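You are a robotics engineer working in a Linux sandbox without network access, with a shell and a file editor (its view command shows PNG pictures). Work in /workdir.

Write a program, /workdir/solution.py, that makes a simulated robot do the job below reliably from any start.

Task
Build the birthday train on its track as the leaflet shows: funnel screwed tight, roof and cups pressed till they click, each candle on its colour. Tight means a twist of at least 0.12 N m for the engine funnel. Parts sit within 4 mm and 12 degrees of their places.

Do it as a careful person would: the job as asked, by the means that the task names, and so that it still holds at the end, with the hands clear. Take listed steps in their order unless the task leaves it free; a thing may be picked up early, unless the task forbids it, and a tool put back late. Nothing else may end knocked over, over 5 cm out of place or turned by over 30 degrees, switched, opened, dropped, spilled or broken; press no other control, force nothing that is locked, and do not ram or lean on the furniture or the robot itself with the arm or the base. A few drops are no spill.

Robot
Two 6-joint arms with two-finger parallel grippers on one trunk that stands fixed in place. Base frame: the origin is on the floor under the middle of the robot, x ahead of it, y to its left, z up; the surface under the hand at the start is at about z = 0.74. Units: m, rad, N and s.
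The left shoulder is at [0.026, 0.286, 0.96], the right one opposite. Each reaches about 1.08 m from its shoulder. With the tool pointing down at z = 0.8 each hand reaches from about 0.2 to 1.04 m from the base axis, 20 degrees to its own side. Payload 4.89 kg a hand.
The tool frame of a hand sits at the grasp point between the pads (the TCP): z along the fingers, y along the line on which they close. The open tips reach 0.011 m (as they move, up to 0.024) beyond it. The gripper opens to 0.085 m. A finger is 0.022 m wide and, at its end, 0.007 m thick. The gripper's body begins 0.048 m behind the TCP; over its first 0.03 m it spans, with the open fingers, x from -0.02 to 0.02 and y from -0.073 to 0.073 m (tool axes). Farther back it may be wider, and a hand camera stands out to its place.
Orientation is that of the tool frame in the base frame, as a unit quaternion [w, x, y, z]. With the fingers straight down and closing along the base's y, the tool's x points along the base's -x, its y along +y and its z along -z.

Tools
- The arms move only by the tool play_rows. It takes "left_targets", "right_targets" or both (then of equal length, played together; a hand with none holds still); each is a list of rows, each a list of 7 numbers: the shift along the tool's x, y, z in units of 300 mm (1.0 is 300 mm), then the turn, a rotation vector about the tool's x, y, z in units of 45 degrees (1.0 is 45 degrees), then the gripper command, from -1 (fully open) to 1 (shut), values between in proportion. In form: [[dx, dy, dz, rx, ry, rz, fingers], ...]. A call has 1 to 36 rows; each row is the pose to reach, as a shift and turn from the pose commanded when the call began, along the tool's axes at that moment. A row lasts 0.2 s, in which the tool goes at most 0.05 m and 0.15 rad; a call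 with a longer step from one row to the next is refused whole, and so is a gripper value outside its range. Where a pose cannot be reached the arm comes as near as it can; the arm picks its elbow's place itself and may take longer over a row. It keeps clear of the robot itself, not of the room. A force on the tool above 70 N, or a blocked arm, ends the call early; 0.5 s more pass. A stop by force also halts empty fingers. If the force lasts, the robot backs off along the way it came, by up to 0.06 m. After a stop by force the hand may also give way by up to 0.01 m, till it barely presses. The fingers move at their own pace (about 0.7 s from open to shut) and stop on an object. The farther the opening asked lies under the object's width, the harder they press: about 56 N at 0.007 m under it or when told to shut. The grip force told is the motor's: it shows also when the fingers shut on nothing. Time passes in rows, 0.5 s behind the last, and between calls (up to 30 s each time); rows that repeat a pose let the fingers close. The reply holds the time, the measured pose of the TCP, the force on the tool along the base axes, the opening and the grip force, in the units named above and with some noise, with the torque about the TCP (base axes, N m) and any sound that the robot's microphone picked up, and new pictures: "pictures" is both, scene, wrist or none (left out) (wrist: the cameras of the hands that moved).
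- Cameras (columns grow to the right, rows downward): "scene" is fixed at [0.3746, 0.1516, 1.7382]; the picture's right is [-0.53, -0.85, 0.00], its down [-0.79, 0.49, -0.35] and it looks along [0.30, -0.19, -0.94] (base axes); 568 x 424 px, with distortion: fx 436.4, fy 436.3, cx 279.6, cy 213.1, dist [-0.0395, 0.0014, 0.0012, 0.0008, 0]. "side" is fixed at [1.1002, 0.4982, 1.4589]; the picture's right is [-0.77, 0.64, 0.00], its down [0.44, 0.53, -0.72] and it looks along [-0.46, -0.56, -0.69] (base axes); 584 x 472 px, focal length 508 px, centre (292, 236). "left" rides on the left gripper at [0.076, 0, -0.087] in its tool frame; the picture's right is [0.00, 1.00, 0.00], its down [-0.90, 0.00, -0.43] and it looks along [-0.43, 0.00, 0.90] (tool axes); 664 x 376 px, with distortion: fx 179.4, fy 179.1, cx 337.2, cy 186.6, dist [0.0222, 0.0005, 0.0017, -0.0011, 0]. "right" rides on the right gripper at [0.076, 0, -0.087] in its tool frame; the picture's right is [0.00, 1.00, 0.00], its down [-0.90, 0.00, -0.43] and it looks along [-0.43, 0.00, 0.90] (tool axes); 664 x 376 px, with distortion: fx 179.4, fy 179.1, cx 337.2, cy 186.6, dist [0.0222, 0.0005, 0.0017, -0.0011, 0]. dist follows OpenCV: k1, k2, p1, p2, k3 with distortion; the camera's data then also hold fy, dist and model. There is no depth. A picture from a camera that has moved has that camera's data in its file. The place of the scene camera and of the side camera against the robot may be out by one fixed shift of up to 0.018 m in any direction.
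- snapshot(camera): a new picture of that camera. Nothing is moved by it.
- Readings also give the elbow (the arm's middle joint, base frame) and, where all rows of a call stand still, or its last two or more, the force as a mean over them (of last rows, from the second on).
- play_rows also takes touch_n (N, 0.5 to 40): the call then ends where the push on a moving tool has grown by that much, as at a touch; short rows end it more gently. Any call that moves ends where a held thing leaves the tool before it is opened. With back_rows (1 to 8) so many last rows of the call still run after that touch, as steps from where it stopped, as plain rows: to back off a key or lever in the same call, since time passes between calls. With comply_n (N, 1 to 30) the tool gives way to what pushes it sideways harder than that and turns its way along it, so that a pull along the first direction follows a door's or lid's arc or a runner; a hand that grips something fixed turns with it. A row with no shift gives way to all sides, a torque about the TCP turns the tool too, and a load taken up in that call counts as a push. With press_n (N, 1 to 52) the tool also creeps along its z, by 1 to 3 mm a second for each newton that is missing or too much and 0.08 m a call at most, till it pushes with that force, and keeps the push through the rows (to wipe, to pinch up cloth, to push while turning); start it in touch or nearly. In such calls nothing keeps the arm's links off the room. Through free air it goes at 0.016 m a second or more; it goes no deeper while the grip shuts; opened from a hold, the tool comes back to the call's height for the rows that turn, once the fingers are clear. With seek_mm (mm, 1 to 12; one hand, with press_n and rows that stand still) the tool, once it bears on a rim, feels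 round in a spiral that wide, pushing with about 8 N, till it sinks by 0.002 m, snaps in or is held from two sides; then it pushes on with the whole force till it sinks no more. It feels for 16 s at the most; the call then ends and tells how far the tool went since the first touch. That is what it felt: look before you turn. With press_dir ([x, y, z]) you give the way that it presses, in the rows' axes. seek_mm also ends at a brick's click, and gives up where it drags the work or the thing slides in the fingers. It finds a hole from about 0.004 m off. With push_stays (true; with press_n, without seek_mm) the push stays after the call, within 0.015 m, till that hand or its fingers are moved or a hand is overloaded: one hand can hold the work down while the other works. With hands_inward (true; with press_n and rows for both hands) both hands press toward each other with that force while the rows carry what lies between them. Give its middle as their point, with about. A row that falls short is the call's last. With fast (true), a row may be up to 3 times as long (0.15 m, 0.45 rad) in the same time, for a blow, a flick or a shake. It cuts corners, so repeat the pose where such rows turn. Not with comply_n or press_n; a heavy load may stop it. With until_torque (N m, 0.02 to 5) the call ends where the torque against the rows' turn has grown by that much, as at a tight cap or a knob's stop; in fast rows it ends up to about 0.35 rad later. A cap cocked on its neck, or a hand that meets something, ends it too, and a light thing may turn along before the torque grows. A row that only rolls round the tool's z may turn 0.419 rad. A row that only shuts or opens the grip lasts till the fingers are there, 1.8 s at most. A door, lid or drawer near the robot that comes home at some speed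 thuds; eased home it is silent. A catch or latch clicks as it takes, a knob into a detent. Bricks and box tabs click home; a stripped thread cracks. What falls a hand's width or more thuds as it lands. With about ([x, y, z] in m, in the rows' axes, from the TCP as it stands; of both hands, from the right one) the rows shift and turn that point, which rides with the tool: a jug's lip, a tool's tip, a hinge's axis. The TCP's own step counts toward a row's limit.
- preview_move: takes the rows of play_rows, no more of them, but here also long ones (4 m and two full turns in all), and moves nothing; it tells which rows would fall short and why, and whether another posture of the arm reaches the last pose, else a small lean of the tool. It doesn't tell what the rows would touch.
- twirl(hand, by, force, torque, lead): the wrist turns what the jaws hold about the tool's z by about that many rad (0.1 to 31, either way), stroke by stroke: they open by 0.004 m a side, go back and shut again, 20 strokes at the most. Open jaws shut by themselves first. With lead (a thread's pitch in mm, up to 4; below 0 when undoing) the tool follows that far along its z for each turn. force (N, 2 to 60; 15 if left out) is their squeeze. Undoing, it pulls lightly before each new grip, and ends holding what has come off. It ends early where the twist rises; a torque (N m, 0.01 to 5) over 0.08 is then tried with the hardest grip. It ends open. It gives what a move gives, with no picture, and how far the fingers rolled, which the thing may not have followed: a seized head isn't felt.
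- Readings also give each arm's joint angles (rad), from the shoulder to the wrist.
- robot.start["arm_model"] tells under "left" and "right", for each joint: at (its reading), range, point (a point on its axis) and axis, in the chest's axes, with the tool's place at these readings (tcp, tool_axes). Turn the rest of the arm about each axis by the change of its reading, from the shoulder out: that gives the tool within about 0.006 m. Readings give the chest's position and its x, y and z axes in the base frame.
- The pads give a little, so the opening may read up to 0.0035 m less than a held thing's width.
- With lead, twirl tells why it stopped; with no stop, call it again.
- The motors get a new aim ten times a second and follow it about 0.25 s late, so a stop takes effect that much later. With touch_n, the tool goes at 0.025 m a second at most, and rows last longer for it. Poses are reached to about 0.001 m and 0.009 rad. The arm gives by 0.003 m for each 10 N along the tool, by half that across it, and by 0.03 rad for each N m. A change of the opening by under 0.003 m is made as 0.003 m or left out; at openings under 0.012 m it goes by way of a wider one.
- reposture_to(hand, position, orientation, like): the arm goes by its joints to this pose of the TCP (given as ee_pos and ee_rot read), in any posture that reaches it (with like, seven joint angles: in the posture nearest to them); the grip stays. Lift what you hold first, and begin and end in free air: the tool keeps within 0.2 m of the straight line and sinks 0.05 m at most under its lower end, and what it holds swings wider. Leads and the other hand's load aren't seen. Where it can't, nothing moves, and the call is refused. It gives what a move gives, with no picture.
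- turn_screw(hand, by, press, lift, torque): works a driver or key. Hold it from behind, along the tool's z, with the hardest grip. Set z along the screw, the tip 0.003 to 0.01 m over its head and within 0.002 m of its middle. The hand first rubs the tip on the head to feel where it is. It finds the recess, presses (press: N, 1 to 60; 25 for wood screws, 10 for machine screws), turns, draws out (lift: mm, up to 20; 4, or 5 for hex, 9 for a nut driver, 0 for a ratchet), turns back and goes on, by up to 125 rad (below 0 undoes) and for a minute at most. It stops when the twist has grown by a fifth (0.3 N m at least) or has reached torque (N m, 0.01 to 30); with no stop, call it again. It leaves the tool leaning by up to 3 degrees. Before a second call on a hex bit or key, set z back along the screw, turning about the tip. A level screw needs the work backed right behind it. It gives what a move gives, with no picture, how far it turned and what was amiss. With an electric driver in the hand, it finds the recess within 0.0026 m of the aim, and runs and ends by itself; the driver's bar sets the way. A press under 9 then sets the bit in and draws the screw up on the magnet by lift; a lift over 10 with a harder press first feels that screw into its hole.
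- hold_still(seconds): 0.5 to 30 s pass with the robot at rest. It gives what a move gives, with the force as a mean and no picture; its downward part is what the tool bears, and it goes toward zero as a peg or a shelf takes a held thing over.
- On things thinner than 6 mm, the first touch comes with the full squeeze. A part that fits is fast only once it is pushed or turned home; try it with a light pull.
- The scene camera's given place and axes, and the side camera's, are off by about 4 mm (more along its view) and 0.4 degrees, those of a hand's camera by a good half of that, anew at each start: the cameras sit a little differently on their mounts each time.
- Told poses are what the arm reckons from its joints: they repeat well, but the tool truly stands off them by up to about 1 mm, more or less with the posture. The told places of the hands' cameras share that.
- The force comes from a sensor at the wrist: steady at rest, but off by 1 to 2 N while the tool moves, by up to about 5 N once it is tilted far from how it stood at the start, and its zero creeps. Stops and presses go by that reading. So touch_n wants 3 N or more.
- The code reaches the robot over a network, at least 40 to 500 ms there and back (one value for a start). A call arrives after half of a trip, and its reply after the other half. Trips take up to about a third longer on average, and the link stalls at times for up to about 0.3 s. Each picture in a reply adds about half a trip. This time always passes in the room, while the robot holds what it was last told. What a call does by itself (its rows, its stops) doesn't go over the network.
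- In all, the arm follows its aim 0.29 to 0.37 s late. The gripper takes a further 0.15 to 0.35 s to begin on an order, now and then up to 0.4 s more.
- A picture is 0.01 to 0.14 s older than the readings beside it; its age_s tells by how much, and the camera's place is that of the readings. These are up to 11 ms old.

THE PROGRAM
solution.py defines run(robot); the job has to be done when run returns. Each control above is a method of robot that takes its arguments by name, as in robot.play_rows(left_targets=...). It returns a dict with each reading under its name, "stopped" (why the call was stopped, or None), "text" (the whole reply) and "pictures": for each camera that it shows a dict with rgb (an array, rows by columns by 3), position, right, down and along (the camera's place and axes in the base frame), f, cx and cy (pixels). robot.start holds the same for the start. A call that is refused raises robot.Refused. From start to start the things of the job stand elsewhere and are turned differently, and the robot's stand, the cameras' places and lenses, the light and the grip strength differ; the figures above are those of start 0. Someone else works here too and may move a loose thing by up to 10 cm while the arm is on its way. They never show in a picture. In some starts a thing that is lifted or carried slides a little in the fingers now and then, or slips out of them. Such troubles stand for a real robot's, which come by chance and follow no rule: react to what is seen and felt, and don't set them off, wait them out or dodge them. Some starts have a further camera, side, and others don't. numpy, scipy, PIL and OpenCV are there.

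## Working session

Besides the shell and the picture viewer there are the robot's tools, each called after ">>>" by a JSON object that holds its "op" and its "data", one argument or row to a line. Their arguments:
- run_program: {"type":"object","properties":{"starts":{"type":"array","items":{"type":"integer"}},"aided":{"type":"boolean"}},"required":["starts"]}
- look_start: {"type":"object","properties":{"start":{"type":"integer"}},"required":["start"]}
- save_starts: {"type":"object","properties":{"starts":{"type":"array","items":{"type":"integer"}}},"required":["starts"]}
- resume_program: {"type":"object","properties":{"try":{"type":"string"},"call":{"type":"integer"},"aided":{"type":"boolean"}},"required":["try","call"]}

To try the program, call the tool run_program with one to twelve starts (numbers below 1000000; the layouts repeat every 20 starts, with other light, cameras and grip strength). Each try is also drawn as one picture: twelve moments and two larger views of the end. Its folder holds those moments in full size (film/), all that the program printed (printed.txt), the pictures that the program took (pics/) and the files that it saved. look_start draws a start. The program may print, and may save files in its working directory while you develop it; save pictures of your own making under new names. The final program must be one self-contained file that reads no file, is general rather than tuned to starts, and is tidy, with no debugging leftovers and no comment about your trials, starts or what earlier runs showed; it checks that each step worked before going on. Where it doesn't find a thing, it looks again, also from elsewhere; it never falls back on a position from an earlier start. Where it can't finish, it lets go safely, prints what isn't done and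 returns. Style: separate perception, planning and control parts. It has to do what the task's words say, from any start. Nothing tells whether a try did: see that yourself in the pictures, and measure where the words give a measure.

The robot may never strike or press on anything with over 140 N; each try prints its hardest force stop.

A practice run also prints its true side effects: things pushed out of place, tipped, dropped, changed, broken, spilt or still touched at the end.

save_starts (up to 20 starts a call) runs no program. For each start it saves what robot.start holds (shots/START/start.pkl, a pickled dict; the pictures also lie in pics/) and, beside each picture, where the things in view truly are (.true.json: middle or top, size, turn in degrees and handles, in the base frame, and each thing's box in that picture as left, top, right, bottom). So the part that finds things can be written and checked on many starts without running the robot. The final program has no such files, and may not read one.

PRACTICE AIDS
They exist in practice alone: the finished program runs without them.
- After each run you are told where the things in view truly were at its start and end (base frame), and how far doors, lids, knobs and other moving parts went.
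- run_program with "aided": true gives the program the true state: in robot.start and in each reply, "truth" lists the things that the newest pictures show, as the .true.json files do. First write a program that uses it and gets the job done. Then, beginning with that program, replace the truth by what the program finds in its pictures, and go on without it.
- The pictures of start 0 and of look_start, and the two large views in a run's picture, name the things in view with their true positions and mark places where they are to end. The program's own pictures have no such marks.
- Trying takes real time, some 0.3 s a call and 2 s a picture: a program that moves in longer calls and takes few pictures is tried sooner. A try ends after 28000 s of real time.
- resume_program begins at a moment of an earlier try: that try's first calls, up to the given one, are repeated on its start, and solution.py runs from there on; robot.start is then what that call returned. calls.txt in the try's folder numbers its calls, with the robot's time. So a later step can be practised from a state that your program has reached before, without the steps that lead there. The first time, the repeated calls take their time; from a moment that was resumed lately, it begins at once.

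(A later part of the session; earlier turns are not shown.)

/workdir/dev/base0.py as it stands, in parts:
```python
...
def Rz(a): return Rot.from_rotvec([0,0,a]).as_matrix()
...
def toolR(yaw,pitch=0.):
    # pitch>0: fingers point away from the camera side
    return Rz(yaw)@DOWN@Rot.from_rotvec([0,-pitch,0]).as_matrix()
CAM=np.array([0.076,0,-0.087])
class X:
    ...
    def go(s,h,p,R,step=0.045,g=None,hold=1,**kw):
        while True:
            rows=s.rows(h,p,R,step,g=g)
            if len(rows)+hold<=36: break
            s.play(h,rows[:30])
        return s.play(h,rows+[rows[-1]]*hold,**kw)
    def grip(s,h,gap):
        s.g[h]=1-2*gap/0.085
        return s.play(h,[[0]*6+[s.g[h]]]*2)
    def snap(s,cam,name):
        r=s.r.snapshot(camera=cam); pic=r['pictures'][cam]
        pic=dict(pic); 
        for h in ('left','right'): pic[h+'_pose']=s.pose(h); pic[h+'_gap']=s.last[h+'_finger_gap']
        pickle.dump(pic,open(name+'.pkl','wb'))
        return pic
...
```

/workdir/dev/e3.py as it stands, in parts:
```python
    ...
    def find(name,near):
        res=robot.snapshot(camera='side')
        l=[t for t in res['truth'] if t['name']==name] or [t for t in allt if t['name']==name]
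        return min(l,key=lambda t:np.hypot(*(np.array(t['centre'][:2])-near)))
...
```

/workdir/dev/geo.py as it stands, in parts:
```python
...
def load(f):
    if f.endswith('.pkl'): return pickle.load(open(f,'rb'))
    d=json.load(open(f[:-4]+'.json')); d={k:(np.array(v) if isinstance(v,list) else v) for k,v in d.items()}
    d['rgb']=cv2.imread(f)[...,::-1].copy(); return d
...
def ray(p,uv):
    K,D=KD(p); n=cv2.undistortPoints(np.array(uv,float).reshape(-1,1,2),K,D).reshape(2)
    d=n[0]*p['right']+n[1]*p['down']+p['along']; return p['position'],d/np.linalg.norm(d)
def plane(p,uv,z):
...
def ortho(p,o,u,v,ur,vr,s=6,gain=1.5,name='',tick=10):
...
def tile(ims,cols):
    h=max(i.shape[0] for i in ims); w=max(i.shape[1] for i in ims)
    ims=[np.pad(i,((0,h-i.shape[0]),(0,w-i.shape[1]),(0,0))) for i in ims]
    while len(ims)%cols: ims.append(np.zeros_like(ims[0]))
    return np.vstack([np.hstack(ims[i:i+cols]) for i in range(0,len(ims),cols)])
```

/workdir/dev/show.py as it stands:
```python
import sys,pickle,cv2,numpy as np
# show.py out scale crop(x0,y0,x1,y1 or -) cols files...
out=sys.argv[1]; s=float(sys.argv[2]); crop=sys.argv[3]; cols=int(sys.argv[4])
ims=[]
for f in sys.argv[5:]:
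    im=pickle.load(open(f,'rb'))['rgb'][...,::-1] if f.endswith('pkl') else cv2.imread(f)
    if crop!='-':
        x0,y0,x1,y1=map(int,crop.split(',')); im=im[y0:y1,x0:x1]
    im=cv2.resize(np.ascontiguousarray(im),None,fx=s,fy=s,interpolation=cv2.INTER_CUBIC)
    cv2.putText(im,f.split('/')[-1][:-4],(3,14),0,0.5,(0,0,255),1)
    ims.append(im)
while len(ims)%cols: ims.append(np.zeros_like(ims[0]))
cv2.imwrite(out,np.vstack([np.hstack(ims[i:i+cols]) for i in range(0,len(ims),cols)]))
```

View /workdir/view/a.png

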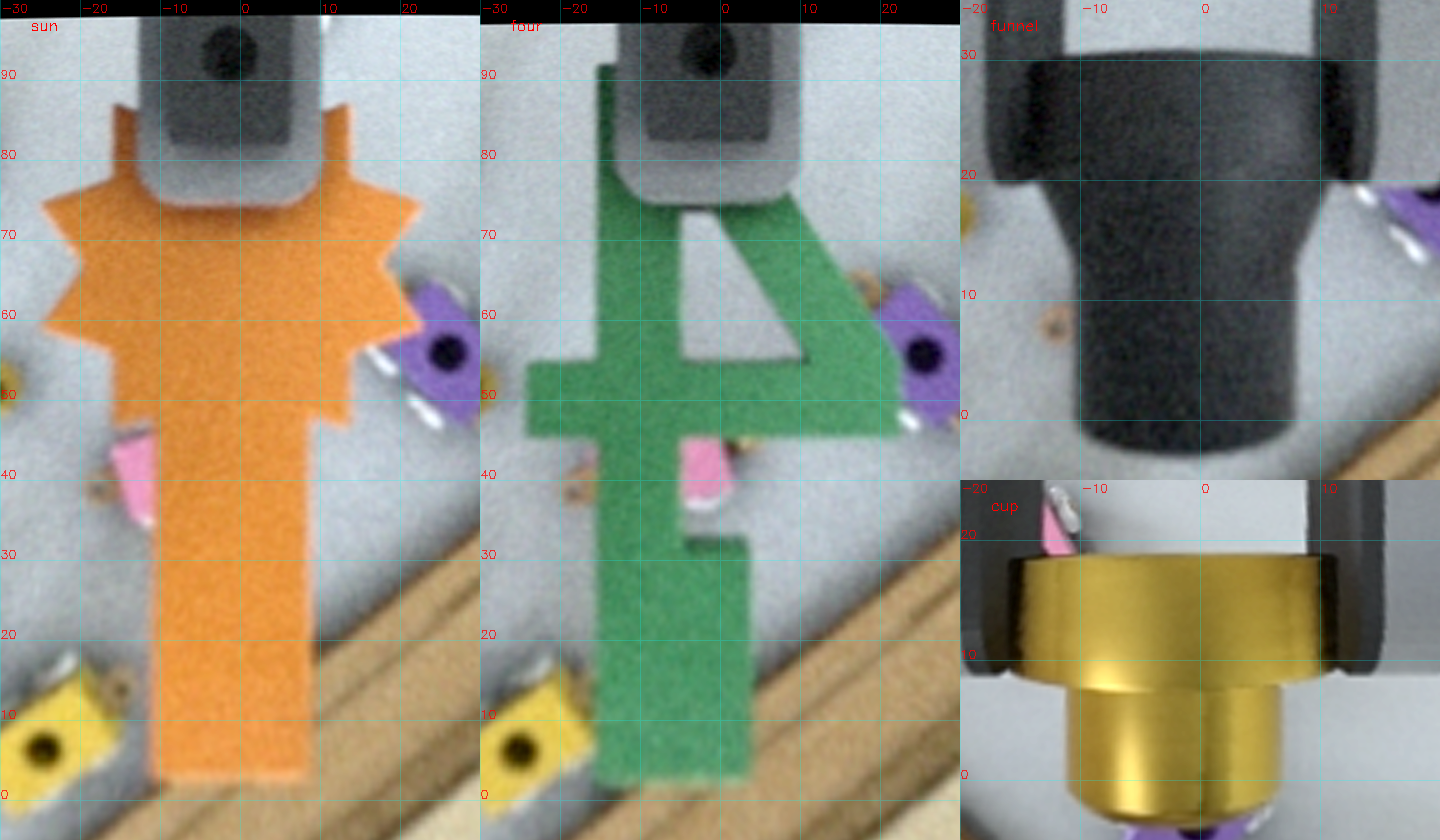

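View /workdir/view/b.png

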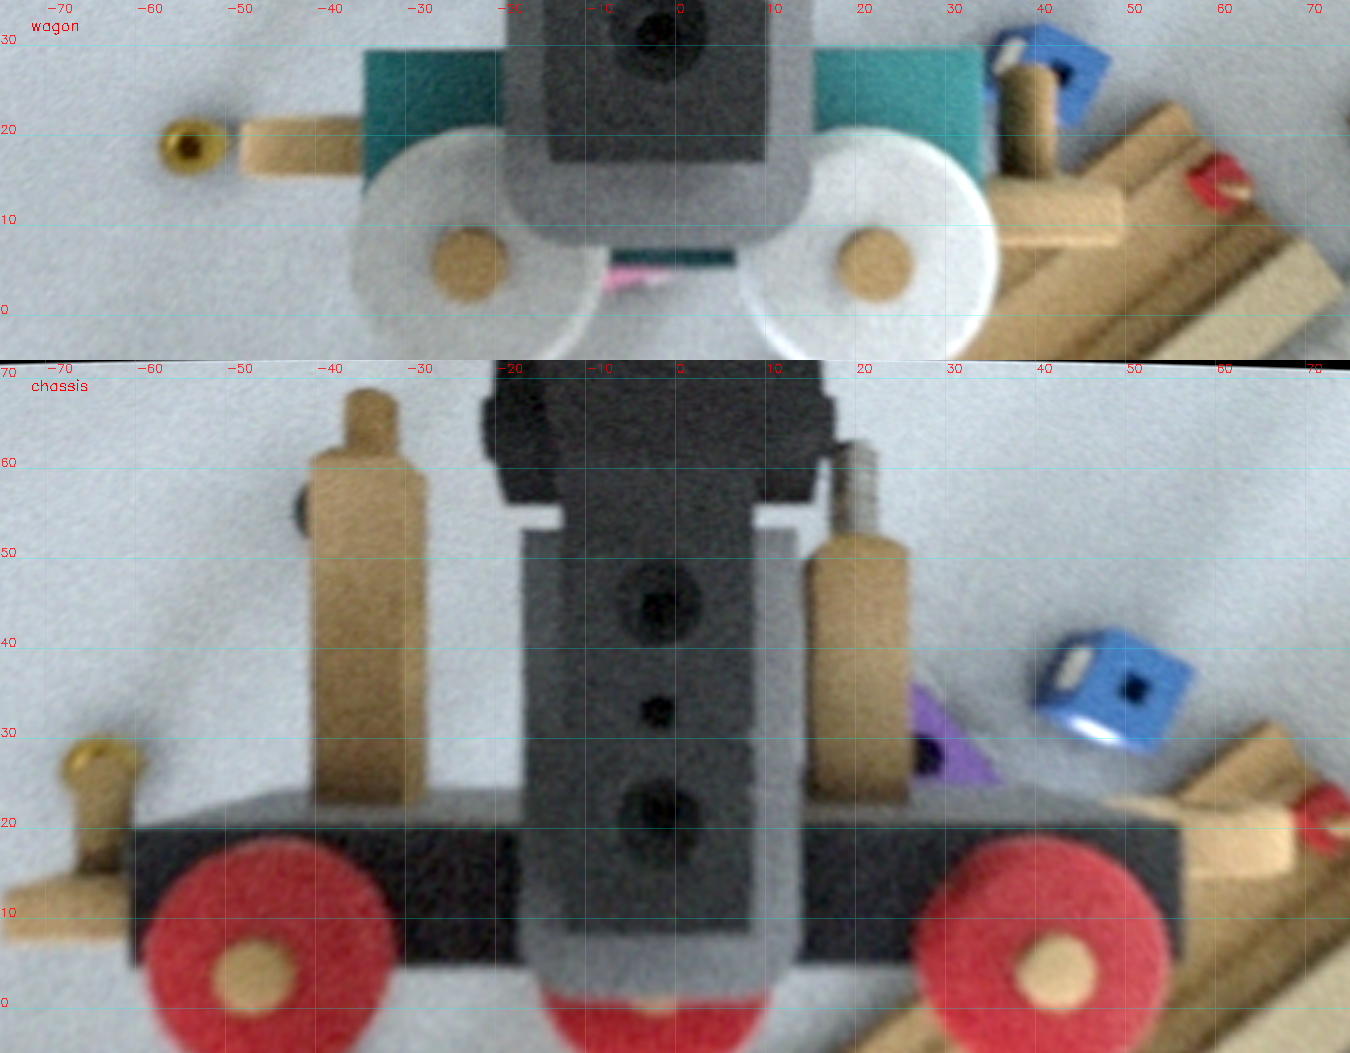

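```bash
mkdir -p /workdir/src; cd /workdir; cat > src/a_geometry.py <<'E'
"""Build the birthday train on its track, in the order of the leaflet.

The file has four layers:
  shapes      solid models of the kit and the gripper, made of convex pieces
  perception  finds these models in the pictures and measures their poses
  planning    arm kinematics, collision tests and the choice of grasps
  control     motions, insertions and the checks after each step

Lengths are in metres and poses are 4x4 matrices, except in the shape
definitions, which are in millimetres.
"""
import functools
import itertools
from dataclasses import dataclass, field

import cv2
import numpy as np
from scipy.spatial.transform import Rotation

MM = 0.001
DEG = np.pi / 180
UP = np.array([0.0, 0.0, 1.0])
TABLE_Z = 0.74


# =============================================================================
# Rigid motions
# =============================================================================

def pose(position=(0, 0, 0), rotation=None):
    T = np.eye(4)
    T[:3, 3] = position
    if rotation is not None:
        T[:3, :3] = rotation
    return T


def turn(rotvec):
    return cv2.Rodrigues(np.asarray(rotvec, float))[0]


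def turn_z(angle):
    return turn([0.0, 0.0, angle])


def rotvec_of(R):
    return Rotation.from_matrix(R[:3, :3]).as_rotvec()


def inverse(T):
    return pose(-T[:3, :3].T @ T[:3, 3], T[:3, :3].T)


def apply(T, points):
    return np.asarray(points, float) @ T[:3, :3].T + T[:3, 3]


def shifted(T, shift):
    return pose(T[:3, 3] + shift, T[:3, :3])


def raised(T, height):
    return shifted(T, height * UP)


def unit(v):
    return v / (np.linalg.norm(v, axis=-1, keepdims=True) + 1e-12)


def heading(T):
    return np.arctan2(T[1, 0], T[0, 0])


def wrap(angle, period=2 * np.pi):
    return (angle + period / 2) % period - period / 2


def angle_between(a, b):
    return np.arccos(np.clip(unit(a) @ unit(b), -1, 1))


# =============================================================================
# Shapes
# =============================================================================

HOLE = "hole"


class Piece:
    """A convex solid through a stack of rings (mm); of material HOLE, it is cut out."""

    def __init__(self, rings, material, smooth=False):
        self.rings = rings = np.asarray(rings, float) * MM
        self.material = material
        m, n, _ = rings.shape
        ahead = np.roll(rings, -1, 1)
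        caps = np.cross(rings, ahead).sum(1)[[0, -1]]
        sides = np.cross(ahead[1:] - rings[:-1], rings[1:] - ahead[:-1]).reshape(-1, 3)
        on_face = np.vstack([rings[0, 0], rings[-1, 0], rings[:-1].reshape(-1, 3)])
        normals = np.vstack([caps, sides])
        normals /= np.linalg.norm(normals, axis=1, keepdims=True)
        normals *= np.sign(((on_face - rings.mean((0, 1))) * normals).sum(1))[:, None]
        self.normals, self.offsets = normals, (normals * on_face).sum(1)
        face = 2 + np.arange((m - 1) * n).reshape(m - 1, n)
        below = np.vstack([np.zeros(n, int), face]).ravel()
        above = np.vstack([face, np.ones(n, int)]).ravel()
        self.starts = np.vstack([rings.reshape(-1, 3), rings[:-1].reshape(-1, 3)])
        self.ends = np.vstack([ahead.reshape(-1, 3), rings[1:].reshape(-1, 3)])
        self.left = normals[np.concatenate([below, np.roll(face, 1, 1).ravel()])]
        self.right = normals[np.concatenate([above, face.ravel()])]
        self.sharp = (self.left * self.right).sum(1) < np.cos(25 * DEG)
        if smooth:
            self.sharp[m * n:] = False


def ring(outline, level, axis="z"):
    """A flat outline at `level` along an axis; it lies in the two other axes, in their order."""
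    return np.insert(np.asarray(outline, float), "xyz".index(axis), level, axis=1)


def prism(outline, low, high, material, axis="z", smooth=False):
    return Piece([ring(outline, low, axis), ring(outline, high, axis)], material, smooth)


def rectangle(x0, x1, y0, y1):
    return [(x0, y0), (x1, y0), (x1, y1), (x0, y1)]


def box(x0, x1, y0, y1, z0, z1, material):
    return prism(rectangle(x0, x1, y0, y1), z0, z1, material)


def arc(centre, radius, first, last, count):
    angles = np.linspace(first, last, count) * DEG
    return np.asarray(centre) + radius * np.stack([np.cos(angles), np.sin(angles)], 1)


def lathe(profile, material, centre=(0, 0), axis="z", sides=24):
    """A round piece from its (radius, level) profile."""
    grow = 1 + (np.pi / sides) ** 2 / 3
    return Piece([ring(arc(centre, r * grow, 0, 360, sides + 1)[:-1], z, axis) for r, z in profile],
                 material, True)


def square_post(profile, material, x=0.0):
    """A square piece from its (half width, level) profile."""
    return Piece([ring(rectangle(x - h, x + h, -h, h), z) for h, z in profile], material)


def rounded_rectangle(x0, x1, y0, y1, r):
    return np.vstack([arc((x1 - r, y1 - r), r, 0, 90, 3), arc((x0 + r, y1 - r), r, 90, 180, 3),
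                      arc((x0 + r, y0 + r), r, 180, 270, 3), arc((x1 - r, y0 + r), r, 270, 360, 3)])


class Solid:
    """A union of convex pieces less its holes."""

    def __init__(self, pieces):
        self.pieces = pieces = sorted(pieces, key=lambda p: p.material == HOLE)
        self.count = sum(p.material != HOLE for p in pieces)
        self.materials = np.array([p.material for p in pieces])
        for name in ("normals", "offsets", "starts", "ends", "left", "right", "sharp"):
            setattr(self, name, np.concatenate([getattr(p, name) for p in pieces]))
        sizes = [len(p.offsets) for p in pieces]
        self.first_face = np.cumsum([0] + sizes[:-1])
        self.piece_of_face = np.repeat(np.arange(len(pieces)), sizes)
        self.edge_of_hole = np.repeat(self.materials == HOLE, [len(p.starts) for p in pieces])
        self.vertices = np.vstack([p.rings.reshape(-1, 3) for p in pieces[:self.count]])
        self.low, self.high = self.vertices.min(0), self.vertices.max(0)
        self.centre = (self.low + self.high) / 2
        self.radius = np.linalg.norm(self.vertices - self.centre, axis=1).max()

    def cast(self, origin, rays):
        """Distance, material and normal where unit rays from one origin first hit."""
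        depth = np.full(len(rays), np.inf)
        material = np.full(len(rays), "", "U8")
        normal = np.zeros((len(rays), 3))
        to_centre = self.centre - origin
        near = np.flatnonzero(to_centre @ to_centre - (rays @ to_centre) ** 2 < self.radius ** 2)
        if not len(near):
            return depth, material, normal
        slope = (rays[near] @ self.normals.T).astype(np.float32)
        slope[np.abs(slope) < 1e-9] = 1e-9
        reach = (self.offsets - self.normals @ origin).astype(np.float32) / slope
        entering = np.where(slope < 0, reach, np.float32(-9))
        enter = np.maximum.reduceat(entering, self.first_face, 1)
        leave = np.minimum.reduceat(np.where(slope > 0, reach, np.float32(9)), self.first_face, 1)
        start = enter[:, :self.count]
        inside = np.zeros(start.shape, bool)
        for _, k in itertools.product(range(2), range(self.count, len(self.pieces))):
            cut = (enter[:, k, None] < start + 0.02 * MM) & (start < leave[:, k, None])
            start = np.where(cut, leave[:, k, None], start)
            inside |= cut
        start = np.where((start < leave[:, :self.count] - 0.03 * MM) & (start > 0), start, np.inf)
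        piece = start.argmin(1)
        rows = np.arange(len(near))
        face = np.where(self.piece_of_face == piece[:, None], entering, -99).argmax(1)
        depth[near] = start[rows, piece]
        material[near] = np.where(inside[rows, piece], HOLE, self.materials[piece])
        material[np.isinf(depth)] = ""
        normal[near] = self.normals[face]
        return depth, material, normal

    def distance(self, points):
        """A lower bound of each point's distance from the solid, holes taken as filled."""
        planes = points @ self.normals.T - self.offsets
        return np.maximum.reduceat(planes, self.first_face, 1)[:, :self.count].min(1)
E
cat > dev/pshapes.py <<'E'
# parametric shapes for dimension fitting
def running_gear(p,axles,colour):
    out=[]
    for x in axles:
        for s in (-1,1):
            r=p['wr']
            out.append(lathe([(r-.8,s*p['wi']),(r,s*(p['wi']+.8)),(r,s*(p['wo']-.8)),(r-.8,s*p['wo'])],colour,(x,p['wz']),'y',16))
            out.append(lathe([(p['hub'],s*17),(p['hub'],s*23.4)],'wood',(x,p['wz']),'y',8))
    return out
def couplings(p,half):
    e=half+p['eye']; w=p['tw']; q=half+p['pin']
    return [prism(np.vstack([arc((-e,0),w,90,270,9),[(-half,-w),(-half,w)]]),p['e0'],p['e1'],'wood',smooth=True),
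            lathe([(p['er'],p['e0']),(p['er'],p['e1'])],HOLE,(-e,0),sides=16),
            box(half,half+p['pl'],-p['pw'],p['pw'],p['p0'],p['p1'],'wood'),
            lathe([(p['pr'],p['p1']),(p['pr'],p['pt']-1.5),(p['pr']-1.3,p['pt'])],'wood',(q,0),sides=12)]
GEAR=dict(wr=10,wi=18,wo=23,wz=10,hub=2.5,eye=12,tw=7,pin=12,e0=15,e1=20.5,er=3.8,pl=19,pw=7,p0=8,p1=14,pr=3,pt=27)
def wagon(p,c='pink'):
    return Solid([box(-p['hl'],p['hl'],-p['hw'],p['hw'],p['b0'],28,c),lathe([(p['sr'],17),(p['sr'],28)],HOLE)]+running_gear(p,(-p['ax'],p['ax']),'white')+couplings(p,p['hl']))
def chassis(p):
    return Solid([box(-p['hl'],p['hl'],-p['hw'],p['hw'],p['b0'],p['b1'],'black'),
        square_post([(p['fh'],p['b1']),(p['fh'],p['ft']-2),(p['fh']-1.5,p['ft'])],'wood',p['fx']),
        lathe([(p['sr'],p['ft']),(p['sr'],p['st'])],'steel',(p['fx'],0),sides=12),
        square_post([(p['rh'],p['b1']),(p['rh'],p['rt']-2),(p['rh']-1.5,p['rt'])],'wood',p['rx']),
        lathe([(p['gr'],p['rt']),(p['gr'],67),(p['gr']-.8,68)],'wood',(p['rx'],0),sides=12)]+running_gear(p,(-p['ax'],0,p['ax']),'red')+couplings(p,p['hl']))
def boiler(p):
    a=np.degrees(np.arcsin(p['h']/2/p['r']))
    o=np.vstack([arc((0,p['h']/2),p['r'],-a,a,9),arc((0,p['h']/2),p['r'],180-a,180+a,9)])
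    return Solid([prism(o,p['x0'],p['x1'],'red','x',True),square_post([(p['hh'],0),(p['hh'],p['h'])],HOLE),
        lathe([(p['dr'],p['h']),(p['dr'],p['dt']-3),(p['dr']-3,p['dt'])],'brass',(p['dx'],0),sides=16),
        lathe([(p['fr'],p['x0']-p['ft']),(p['fr'],p['x0'])],'brass',(0,p['h']/2),'x',16)])
def cab(p):
    h=p['h']; w=rounded_rectangle(-p['ww'],p['ww'],p['w0'],p['w1'],2.5)
    return Solid([prism(rounded_rectangle(-h,h,-h,h,1.5),0,p['t'],'blue',smooth=True),square_post([(p['hh'],0),(p['hh'],p['t'])],HOLE)]+[prism(w,-h-.1,h+.1,'cream',a,True) for a in 'xy'][:0]
      +[prism(w,s*(h-1),s*(h+.1),'cream',a,True) for a in 'xy' for s in(-1,1)])
def roof(p):
    h=p['h']
    return Solid([prism(rounded_rectangle(-h,h,-h,h,1.5),0,p['e'],'red',smooth=True),Piece([ring(rectangle(-h+.5,h-.5,-h+.5,h-.5),p['e']),ring(rectangle(-p['tx'],p['tx'],-p['ty'],p['ty']),p['t'])],'red')])
def funnel(p):
    return Solid([lathe([(p['r0'],0),(p['r0'],p['z0'])],'black'),lathe([(p['r0'],p['z0']),(p['r1'],p['z1']),(p['r1'],p['t'])],'black')])
def cup(p):
    return Solid([lathe([(p['r0']-1,0),(p['r0'],1),(p['r0'],p['z0'])],'brass'),lathe([(p['r1'],p['z0']),(p['r1'],p['t'])],'brass'),lathe([(p['hr'],3),(p['hr'],p['t'])],HOLE)])
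def candle(p,c='teal'):
    return Solid([lathe([(p['r']-.8,0),(p['r'],.8),(p['r'],p['z0']),(1.5,p['z1'])],c,sides=16),lathe([(.8,p['z1']),(.8,70)],'white',sides=6)])
def sun(p):
    t=p['t']; c=np.array([0,p['cz']]); tips=arc(c,p['ro'],90,450,11); dips=arc(c,p['ri'],72,432,11)
    return Solid([prism(rectangle(-p['sw'],p['sw'],0,60),-t,t,'orange','y')]+[prism([c,dips[k],tips[k],dips[k+1]],-t,t,'orange','y') for k in range(10)])
def four(p):
    t=p['t']; w=p['sw']
    P=lambda o:prism(o,-t,t,'green','y')
    return Solid([P(rectangle(-w,w,0,p['f'])),P(rectangle(p['a'],w,p['f'],92)),P(rectangle(p['l'],p['r'],p['b0'],p['b1'])),P([(p['l'],p['b1']),(p['il'],p['b1']),(p['a'],p['it']),(p['a'],92),(p['tl'],92)])])
def track(p):
    x0,x1=p['x0'],p['x1']; g0,g1=p['g0'],p['g1']
    B=lambda y0,y1,z0,z1,m='wood':box(x0,x1,y0,y1,z0,z1,m)
    return Solid([B(p['y0'],p['y1'],0,p['gz']),B(p['y0'],-g1,p['gz'],p['z']),B(-g0,g0,p['gz'],p['z']),B(g1,p['y1'],p['gz'],p['z']),B(p['yb'],p['y1'],p['z'],p['t'],'maple'),
        box(p['bx0'],p['bx1'],-p['bw'],p['bw'],p['z'],p['bt'],'red'),lathe([(3,p['bt']),(3,p['pt']-1.5),(1.7,p['pt'])],'wood',sides=12)]
        +[box(p[k]-p['sl'],p[k]+p['sl'],p['sy']-p['sw'],p['sy']+p['sw'],15,p['t'],HOLE) for k in('s0','s1')])
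def crack(p):
    return Solid([box(-p['l'],p['l'],-p['w'],p['w'],0,p['t'],'wood')]+[lathe([(p['hr'],5),(p['hr'],p['t'])],HOLE,(k*p['s'],0),sides=16) for k in(-1.5,-.5,.5,1.5)])
def frack(p):
    return Solid([box(-p['l'],p['l'],-p['w'],p['w'],0,p['t'],'wood')]+[box(p[k]-10.5,p[k]+10.5,-4.5,4.5,5,p['t'],HOLE) for k in('s0','s1')])
PAR=dict(wagon=dict(GEAR,hl=28,hw=17,b0=8,sr=9,ax=16),
 chassis=dict(GEAR,hl=50,hw=17,b0=8,b1=22,ax=34,fh=5,ft=51,fx=-21,sr=2.5,st=62,rh=5,rt=61,rx=33,gr=3),
 boiler=dict(h=29,r=16.5,x0=-30,x1=33,hh=5.5,dr=6,dt=37,dx=22,fr=9,ft=1),
 cab=dict(h=17,t=40,hh=5.5,ww=8,w0=17,w1=34),roof=dict(h=21,e=9,tx=14,ty=14,t=15),
 funnel=dict(r0=9,z0=12,r1=13,z1=22,t=29),cup=dict(r0=8.75,z0=9.5,r1=13.5,t=19,hr=6.5),candle=dict(r=6,z0=58,z1=64),
 sun=dict(t=4,cz=66,ro=26,ri=19,sw=10),four=dict(t=4,sw=10,f=30,a=-1,l=-29,r=19,b0=44,b1=54,il=-17,it=77,tl=-3),
 track=dict(x0=-11,x1=467,g0=16.5,g1=25,y0=-40,y1=68,yb=40,gz=9,z=12,t=38,bx0=-10,bx1=7,bw=9,bt=23,pt=36,s0=115,s1=302,sl=10.5,sy=54,sw=4.5),
 crack=dict(l=84,w=20,t=20,hr=6.5,s=42),frack=dict(l=65,w=18,t=24,s0=-32,s1=36))
E
cat > src/c_vision.py <<'E'


# =============================================================================
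# Perception: pictures, colours and model fitting
# =============================================================================

# Hue (degrees) with its tolerance, then the ranges of saturation and of brightness;
# colours are taken relative to the grey table top.
COLOURS = {
    "red": (356, 10, 0.50, 1.00, 0.25, 1.70),
    "pink": (328, 12, 0.28, 0.70, 0.55, 1.90),
    "purple": (268, 14, 0.35, 0.85, 0.35, 1.60),
    "blue": (212, 10, 0.45, 1.00, 0.25, 1.50),
    "teal": (177, 10, 0.45, 1.00, 0.25, 1.40),
    "green": (132, 14, 0.40, 1.00, 0.25, 1.30),
    "yellow": (46, 5, 0.65, 1.00, 0.50, 1.90),
    "brass": (46, 6, 0.58, 1.00, 0.25, 1.80),
    "orange": (25, 5, 0.72, 1.00, 0.45, 1.90),
    "wood": (34, 6, 0.36, 0.72, 0.35, 1.70),
    "maple": (40, 7, 0.25, 0.62, 0.40, 1.70),
    "cream": (50, 25, 0.08, 0.35, 0.60, 1.90),
    "white": (0, 180, 0.00, 0.22, 0.70, 2.20),
    "steel": (0, 180, 0.00, 0.30, 0.40, 1.70),
    "black": (0, 180, 0.00, 0.30, 0.00, 0.50),
    "table": (0, 180, 0.00, 0.14, 0.55, 1.30),
    HOLE: (0, 180, 0.00, 1.00, 0.00, 0.50),
}


def to_hsv(rgb):
    hsv = cv2.cvtColor(np.ascontiguousarray(rgb, np.float32).reshape(-1, 1, 3), cv2.COLOR_RGB2HSV)
    return hsv.reshape(rgb.shape)


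def likeness(hsv, limits):
    """How well colours fit rows of COLOURS, from 0 to 1."""
    hue, tolerance, s0, s1, v0, v1 = np.moveaxis(np.asarray(limits, np.float32), -1, 0)
    h, s, v = np.moveaxis(hsv, -1, 0)
    chroma = s * v
    miss = (np.maximum(np.abs(wrap(h - hue, 360)) - tolerance, 0) / (3 + 1 / (chroma + 0.05))) ** 2
    miss += (np.maximum(np.maximum(s0 - s, s - s1), 0) / (0.05 + 0.02 / (v + 0.05))) ** 2
    miss += (np.maximum(np.maximum(v0 - v, v - v1), 0) / 0.07) ** 2
    return np.exp(-miss / 2)


def limits_of(materials):
    names, index = np.unique(materials, return_inverse=True)
    return np.array([COLOURS[name or "table"] for name in names], np.float32)[index]


class View:
    """A picture with its camera; `blockers` are (solid, pose) pairs that ride in front of it."""

    def __init__(self, picture, camera, blockers=()):
        self.camera, self.blockers = camera, list(blockers)
        self.focal = np.array([picture["f"], picture.get("fy", picture["f"])], float)
        self.middle = np.array([picture["cx"], picture["cy"]], float)
        self.dist = np.array(picture.get("dist", np.zeros(5)), float)
        rgb = np.asarray(picture["rgb"], np.float32)
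        self.size = np.array(rgb.shape[1::-1])
        self.rgb = rgb / self.table_colour(rgb)
        self.maps = {}

    def table_colour(self, rgb):
        """The commonest light grey among the pixels that look at the table top."""
        pixels = np.mgrid[0:self.size[0]:6, 0:self.size[1]:6].reshape(2, -1).T
        colours = cv2.blur(rgb, (5, 5))[pixels[:, 1], pixels[:, 0]]
        rays = self.rays(pixels)
        spots = self.on_level(pixels, TABLE_Z)
        grey = (np.ptp(colours, axis=1) < 0.25 * colours.max(1)) & (colours.max(1) > 60)
        on_table = grey & (rays[:, 2] < -0.6) & (np.abs(spots[:, :2] - (0.7, 0)) < 0.5).all(1)
        return np.median(colours[on_table if on_table.sum() > 50 else grey | ~grey.any()], axis=0)

    def project(self, points):
        local = apply(inverse(self.camera), points)
        xy = np.clip(local[..., :2] / np.maximum(local[..., 2:], 1e-4), -3, 3)
        x, y = xy[..., 0], xy[..., 1]
        k1, k2, p1, p2, k3 = self.dist
        r2 = x * x + y * y
        radial = 1 + r2 * (k1 + r2 * (k2 + r2 * k3))
        bent = np.stack([x * radial + 2 * p1 * x * y + p2 * (r2 + 2 * x * x),
                         y * radial + p1 * (r2 + 2 * y * y) + 2 * p2 * x * y], -1)
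        return bent * self.focal + self.middle

    def rays(self, pixels):
        flat = (np.asarray(pixels, float).reshape(-1, 1, 2) - self.middle) / self.focal
        xy = cv2.undistortPoints(flat, np.eye(3), self.dist).reshape(-1, 2)
        return unit(np.column_stack([xy, np.ones(len(xy))])) @ self.camera[:3, :3].T

    def on_level(self, pixels, z):
        rays = self.rays(pixels)
        return self.camera[:3, 3] + rays * ((z - self.camera[2, 3]) / np.minimum(rays[:, 2:], -1e-3))

    def contains(self, pixels, margin=3):
        return ((pixels > margin) & (pixels < self.size - 1 - margin)).all(-1)

    def sample(self, image, pixels):
        grid = pixels.reshape(len(pixels), -1, 2).astype(np.float32)
        values = cv2.remap(image, grid, None, cv2.INTER_LINEAR, borderMode=cv2.BORDER_REPLICATE)
        return values.reshape(pixels.shape[:-1] + image.shape[2:])

    def colour_map(self, material):
        if "hsv" not in self.maps:
            self.maps["hsv"] = to_hsv(cv2.GaussianBlur(self.rgb, (0, 0), 0.7))
        if material not in self.maps:
            self.maps[material] = likeness(self.maps["hsv"], COLOURS[material]).astype(np.float32)
        return self.maps[material]

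    def cast(self, solid, T, rays):
        return solid.cast(apply(inverse(T), self.camera[:3, 3]), rays @ T[:3, :3])

    def first_hit(self, things, rays):
        """Distance and material of the nearest of several (solid, pose) pairs along each ray."""
        depth, material = np.full(len(rays), np.inf), np.full(len(rays), "", "U8")
        for solid, T in things:
            d, m, _ = self.cast(solid, T, rays)
            material = np.where(d < depth, m, material)
            depth = np.minimum(depth, d)
        return depth, material


@dataclass
class Edges:
    """Points on the edges of a solid that a view should show, with the materials on both sides."""
    index: np.ndarray
    share: np.ndarray
    points: np.ndarray
    across: np.ndarray
    sides: np.ndarray


def visible_edges(view, solid, T, others=(), most=350, clear=1.8):
    eye = apply(inverse(T), view.camera[:3, 3])
    facing = [((eye - solid.starts) * n).sum(1) > 0 for n in (solid.left, solid.right)]
    index = np.flatnonzero((facing[0] != facing[1]) | (solid.sharp & (facing[0] | solid.edge_of_hole)))
    a, b = solid.starts[index], solid.ends[index]
    length = np.minimum(np.linalg.norm(view.project(apply(T, a)) - view.project(apply(T, b)), axis=1), 700)
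    marks = np.arange(0.5, length.sum(), max(1.5, length.sum() / (3 * most)))
    ends = np.cumsum(length)
    k = np.searchsorted(ends, marks)
    share = 1 - (ends[k] - marks) / length[k]
    points = a[k] + share[:, None] * (b - a)[k]
    pixels = view.project(apply(T, points))
    along = unit(view.project(apply(T, points + 0.1 * MM * unit(b - a)[k])) - pixels)
    across = along[:, ::-1] * (1, -1)
    keep = np.flatnonzero(view.contains(pixels, 6))
    if not len(keep):
        return Edges(keep, share[keep], points[keep], across[keep], np.zeros((0, 2), "U8"))
    steps = np.array([-clear, -0.3, 0.3, clear])
    rays = view.rays(pixels[keep, None] + steps[:, None] * across[keep, None])
    depth, material, normal = view.cast(solid, T, rays)
    other_depth, other_material = view.first_hit(list(others) + view.blockers, rays)
    distance = np.linalg.norm(points[keep] - eye, axis=1)[:, None]
    hidden = (other_depth.reshape(-1, 4) < distance - 1.5 * MM).any(1)
    behind = other_depth < depth - 1.5 * MM
    material = np.where(behind, other_material, material).reshape(-1, 4)
    normal = np.where(behind[:, None], 0, normal).reshape(-1, 4, 3)
    depth = depth.reshape(-1, 4)[:, 1:3]
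    on_surface = (np.abs(depth.min(1, keepdims=True) - distance) < 0.03 * distance)[:, 0]
    agree = (normal[:, :-1] * normal[:, 1:]).sum(2)
    crease = (agree[:, 1] < 0.85) & (agree[:, [0, 2]] > 0.9).all(1) & (material[:, 1] != HOLE)
    clean = (material[:, 0] == material[:, 1]) & (material[:, 2] == material[:, 3])
    good = on_surface & ~hidden & clean & ((material[:, 1] != material[:, 2]) | crease)
    keep = keep[good]
    return Edges(index[k[keep]], share[keep], points[keep], across[keep], material[good, 1:3])


def find_edges(view, edges, T, span):
    """Where the picture shows each edge point, searched across it, and the weight of that find."""
    pixels = view.project(apply(T, edges.points))
    steps = np.arange(-span - 2, span + 2.01, 0.5)
    line = pixels[:, None] + steps[:, None] * edges.across[:, None]
    along = edges.across[:, None, ::-1] * (0.8, -0.8)
    profile = sum(view.sample(view.rgb, line + k * along) for k in (-1, 0, 1)) / 3
    profile = cv2.GaussianBlur(profile, (5, 1), 1.0)
    contrast = np.linalg.norm(profile[:, 5:-3] - profile[:, 3:-5], axis=2)
    hsv = to_hsv(profile)
    beside = hsv[:, :-8], hsv[:, 8:]
    limits = [limits_of(edges.sides[:, k])[:, None] for k in (0, 1)]
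    score = contrast * np.exp(-(steps[4:-4] / span) ** 2)
    for k in (0, 1):
        fits = likeness(beside[k], limits[k])
        unknown = (edges.sides[:, k] == "")[:, None]
        score *= 0.02 + np.where(unknown, np.maximum(fits, 1 - likeness(beside[k], limits[1 - k])), fits)
    peak = (contrast[:, 1:-1] >= contrast[:, :-2]) & (contrast[:, 1:-1] > contrast[:, 2:])
    score = score[:, 1:-1] * peak
    best = score.argmax(1)
    rows = np.arange(len(best))
    before, top, after = (contrast[rows, best + k] for k in range(3))
    offset = steps[5:-5][best] + 0.25 * np.clip((after - before) / (2 * top - before - after + 1e-9), -1, 1)
    strength = score[rows, best] * np.exp((offset / span) ** 2)
    weight = strength ** 2 / (strength ** 2 + 0.1 ** 2)
    weight *= np.where(edges.sides[:, 0] == edges.sides[:, 1], 0.4, 1.0)
    return pixels + offset[:, None] * edges.across, weight
E
cat > dev/lib.py <<'E'
import sys; sys.path.insert(0,'/workdir/dev')
for f in ['src/a_geometry.py','dev/pshapes.py','src/c_vision.py']:
    exec(compile(open('/workdir/'+f).read(),f,'exec'))
from geo import load,tile,ortho
def camT(p):
    R=np.column_stack([p['right'],p['down'],p['along']]); u,_,vt=np.linalg.svd(R); return pose(p['position'],u@vt)
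def draw(view,items,s=4,pad=14,raw=None,name=''):
    # items: (solid,T,edges,found,weight)
    px=np.vstack([view.project(apply(T,e.points)) for _,T,e,_,_ in items])
    lo=np.maximum(px.min(0)-pad,0).astype(int); hi=np.minimum(px.max(0)+pad,view.size).astype(int)
    im=np.clip(view.rgb[lo[1]:hi[1],lo[0]:hi[0],::-1]*150,0,255).astype(np.uint8)
    im=cv2.resize(im,None,fx=s,fy=s,interpolation=cv2.INTER_CUBIC)
    f=lambda u:tuple(((u-lo+.5)*s-.5).round().astype(int))
    for _,T,e,fo,w in items:
        for i,u in enumerate(view.project(apply(T,e.points))):
            if fo is not None and w[i]>.15: cv2.line(im,f(u),f(fo[i]),(0,255,255),1)
            cv2.circle(im,f(u),1,(0,255,0) if fo is None or w[i]>.15 else (0,0,255),-1)
    cv2.putText(im,name,(2,12),0,0.45,(0,0,255),1)
    return im
E
python3 - <<'E'
exec(open('dev/lib.py').read())
import time
R='runs/002_start0/'
ims=[]
for f,k,T in [('chassis0','chassis',(0.678,0.132,-94)),('pink1','wagon',(.674,-.013,-90)),('boiler1','boiler',(.654,.27,8)),('roof1','roof',(.665,.345,149)),('pink0','wagon',(.674,-.013,-90)),('chassis1','chassis',(0.678,0.132,-94))]:
    p=load(R+f+'.pkl'); v=View(p,camT(p)); s=globals()[k](PAR[k]); T=pose((T[0],T[1],.74),turn_z(T[2]*DEG))
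    t=time.time(); e=visible_edges(v,s,T); t1=time.time(); fo,w=find_edges(v,e,T,5); print(len(w),t1-t,time.time()-t1,len(s.offsets))
    ims.append(draw(v,[(s,T,e,fo,w)],s=3))
cv2.imwrite('view/a.png',tile(ims,3))
E
```

```text
464 0.0910038948059082 0.010095834732055664 489
393 0.03490805625915527 0.00533604621887207 335
250 0.004833698272705078 0.004489421844482422 78
229 0.0017557144165039062 0.001973867416381836 20
401 0.026685476303100586 0.008301496505737305 335
498 0.06889867782592773 0.005795001983642578 489
```

View /workdir/view/a.png

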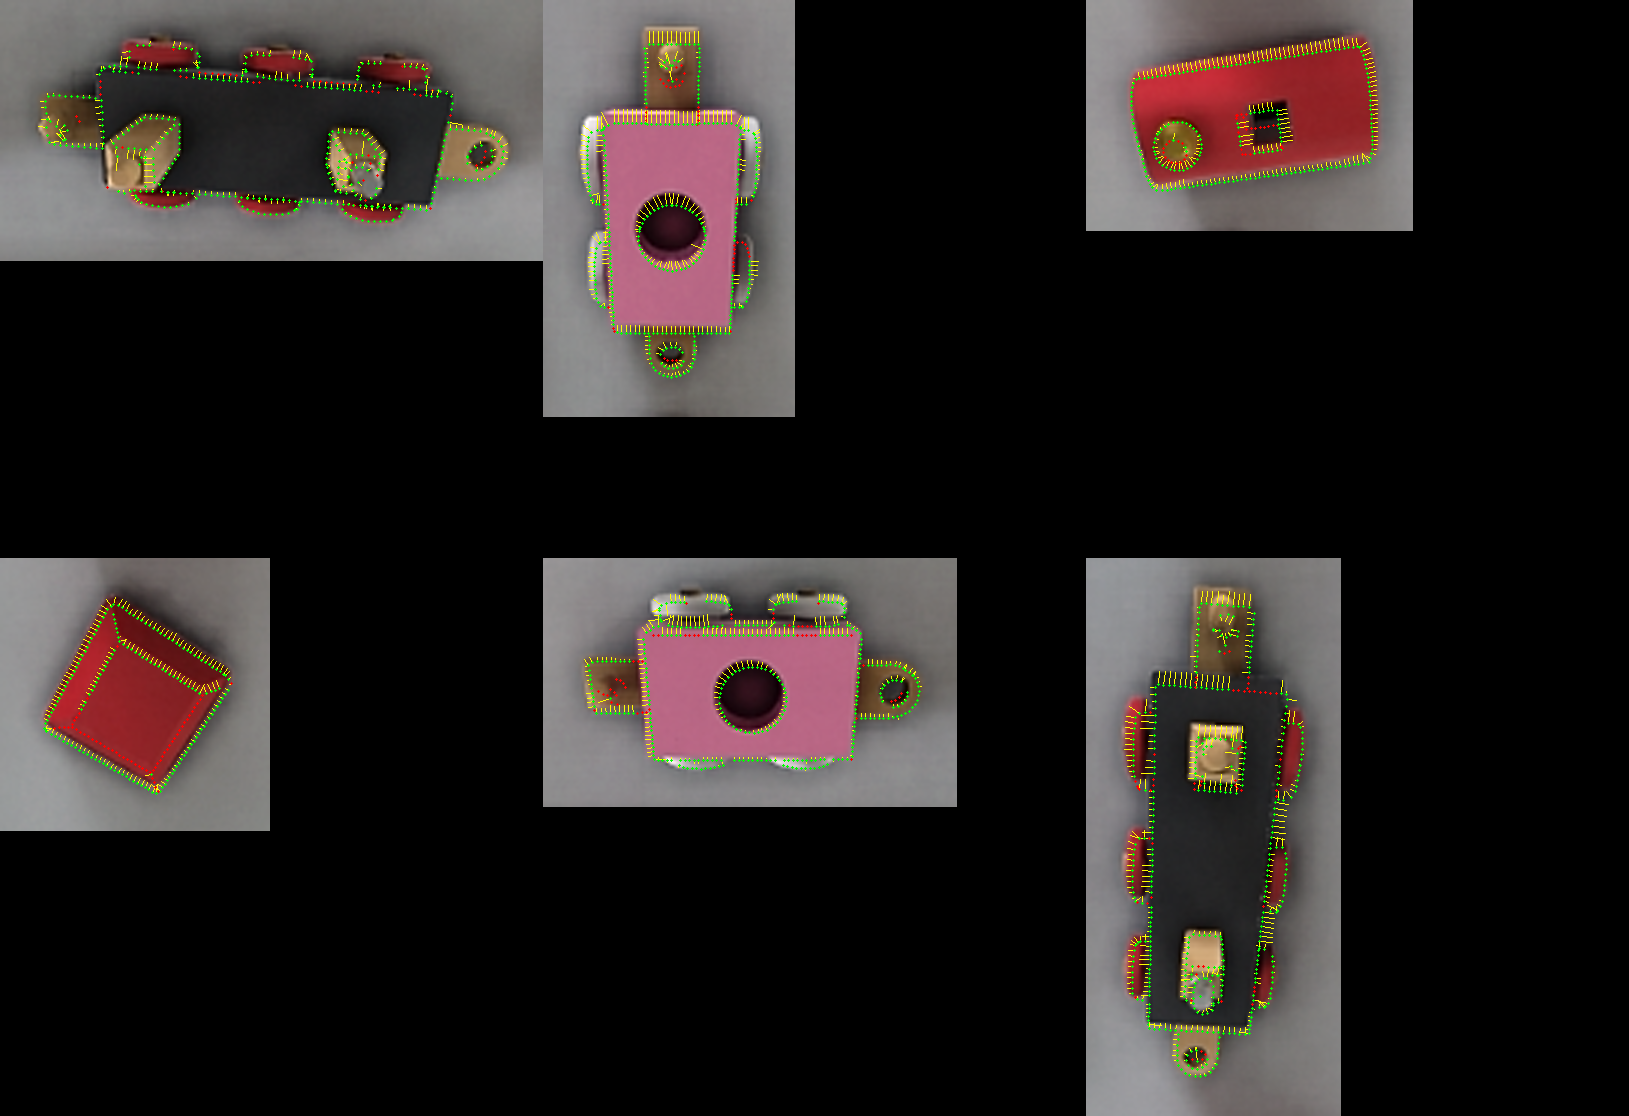

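```bash
cd /workdir; sed -i "s/pic=dict(pic); /pic=dict(pic); pic['truth']=r.get('truth'); pic['joints']={h:s.last[h+'_joint angles'] for h in s.g}/" dev/base0.py; cat > dev/e4.py <<'E'
def run(robot):
    x=X(robot); r=np.radians
    def park(h):
        q,R=x.pose(h); x.go(h,[q[0],q[1],max(q[2],1.0)],R)
        x.go(h,[0.45,0.5 if h=='left' else -0.5,1.1],toolR(0))
    def tour(h,items):
        seq=[(-120,0),(-75,35),(-30,0),(15,35),(60,0),(105,35),(150,0)]
        for nm,p,zmin in items:
            for k,(yaw,pit) in enumerate(seq):
                R=toolR(r(yaw),r(pit)); a=r(10)
                d=R@np.array([-np.sin(a),0,np.cos(a)])
                dist=(zmin+(R@CAM)[2]-p[2])/-d[2]
                q=np.array(p)-d*dist-R@CAM
                if k==0:
                    q0,R0=x.pose(h); x.go(h,[q0[0],q0[1],0.9],R0); x.go(h,[q[0],q[1],0.9],R)
                x.go(h,q,R,hold=2); x.snap(h,f'{h}_{nm}_{k}')
            seq=seq[::-1]
    park('right')
    x.go('left',[0.6,0.2,1.0],toolR(r(-60)))
    tour('left',[('roof',[.409,.283,.75],.80),('wagon',[.439,.125,.755],.80),('funnel',[.408,-.046,.755],.80),('cup',[.424,-.177,.75],.795),('cab',[.647,.138,.76],.81),('chassis',[.582,.35,.77],.835),
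        ('boiler',[.81,.443,.76],.84),('figs',[.785,.31,.79],.865),('buffer',[.735,.165,.765],.83),('slot',[.76,0.05,.77],.83)])
    q,R=x.pose('left'); x.go('left',[0.6,0.2,1.0],toolR(0)); park('left')
    x.go('right',[0.6,-0.3,1.0],toolR(r(-60)))
    tour('right',[('crack',[.59,-.38,.77],.845),('slot',[.76,-0.16,.77],.83),('wagon',[.638,-.181,.755],.80)])
    q,R=x.pose('right'); x.go('right',[0.6,-0.3,1.0],toolR(0)); park('right')
    # gripper outline
    for k,(roll,gap) in enumerate([(0,0.085),(0,0.03),(-90,0.03),(-90,0.085)]):
        Rh=toolR(r(-40),r(90))@Rz(r(roll)); P=np.array([0.55,0,0.95])
        x.go('left',P+Rh[:,2]*0.06,Rh); x.grip('left',gap)
        Rv=toolR(r(50)); pv=P+[0,0,0.24]-Rv@CAM
        x.go('right',pv,Rv); x.snap('right',f'grip_{k}')
E
cat dev/base0.py dev/e4.py > solution.py
```

```text
(no output)
```

>>> {"op": "run_program", "data": {
  "starts": [1],
  "aided": true
}}

```text
start 1: the program ran to its end; ended at 389 s after 234 calls; force stops 0; side effects: none; picture: runs/005_start1/film.png
truly, at the start (base frame, m): train track middle [0.747, -0.058, 0.759], turned -92.0 degrees; engine chassis middle [0.582, 0.35, 0.774], turned 98.0 degrees; engine boiler middle [0.81, 0.443, 0.758], turned -57.0 degrees; engine cab middle [0.647, 0.138, 0.76], turned -67.0 degrees; train wagon middle [0.582, -0.055, 0.754], turned 66.0 degrees; birthday candle middle [0.611, -0.379, 0.78], turned -86.0 degrees; train wagon middle [0.439, 0.125, 0.754], turned -47.0 degrees; birthday candle middle [0.527, -0.385, 0.78], turned -86.0 degrees; train wagon middle [0.638, -0.181, 0.754], turned -95.0 degrees; birthday candle middle [0.653, -0.376, 0.78], turned -86.0 degrees; train wagon middle [0.619, 0.065, 0.754], turned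 1.0 degrees; birthday candle middle [0.569, -0.382, 0.78], turned -86.0 degrees; sun figure middle [0.786, 0.343, 0.791], turned -92.0 degrees; number figure middle [0.784, 0.278, 0.791], turned -92.0 degrees; engine funnel middle [0.408, -0.046, 0.754], turned 77.0 degrees; cab roof middle [0.409, 0.283, 0.747], turned 176.0 degrees
truly, at the end (base frame, m): train track middle [0.747, -0.058, 0.759], turned -92.0 degrees; engine chassis middle [0.582, 0.35, 0.774], turned 98.0 degrees; engine boiler middle [0.81, 0.443, 0.758], turned -57.0 degrees; engine cab middle [0.647, 0.138, 0.76], turned -67.0 degrees; train wagon middle [0.582, -0.055, 0.754], turned 66.0 degrees; birthday candle middle [0.611, -0.379, 0.78], turned -86.0 degrees; train wagon middle [0.439, 0.125, 0.754], turned -47.0 degrees; birthday candle middle [0.527, -0.385, 0.78], turned -86.0 degrees; train wagon middle [0.638, -0.181, 0.754], turned -95.0 degrees; birthday candle middle [0.653, -0.376, 0.78], turned -86.0 degrees; train wagon middle [0.619, 0.065, 0.754], turned 1.0 degrees; birthday candle middle [0.569, -0.382, 0.78], turned -86.0 degrees; sun figure middle [0.786, 0.343, 0.791], turned -92.0 degrees; number figure middle [0.784, 0.278, 0.791], turned -92.0 degrees; engine funnel middle [0.408, -0.046, 0.754], turned 77.0 degrees; cab roof middle [0.409, 0.283, 0.747], turned 176.0 degrees
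```

```bash
cd /workdir; python3 - <<'E'
exec(open('dev/lib.py').read())
ims=[]
for k in range(4):
    p=load(f'runs/005_start1/grip_{k}.pkl'); t,R=p['left_pose']; j=0 if k<2 else 1
    u=R[:,1-j]
    ims.append(ortho(p,t,u,-R[:,2],(-90 if k<2 else -125,90 if k<2 else 125),(-30,240),2 if 0 else 2,name=str(k),tick=20,gain=2))
ims=[cv2.resize(i,None,fx=1,fy=1) for i in ims]
cv2.imwrite('view/a.png',np.hstack(ims))
E
R=runs/005_start1; python3 dev/show.py view/b.png 1.6 207,10,467,210 4 $R/left_figs_[1356].pkl $R/left_buffer_[1356].pkl $R/right_crack_[13].pkl $R/left_slot_[03].pkl
```

```text
(no output)
```

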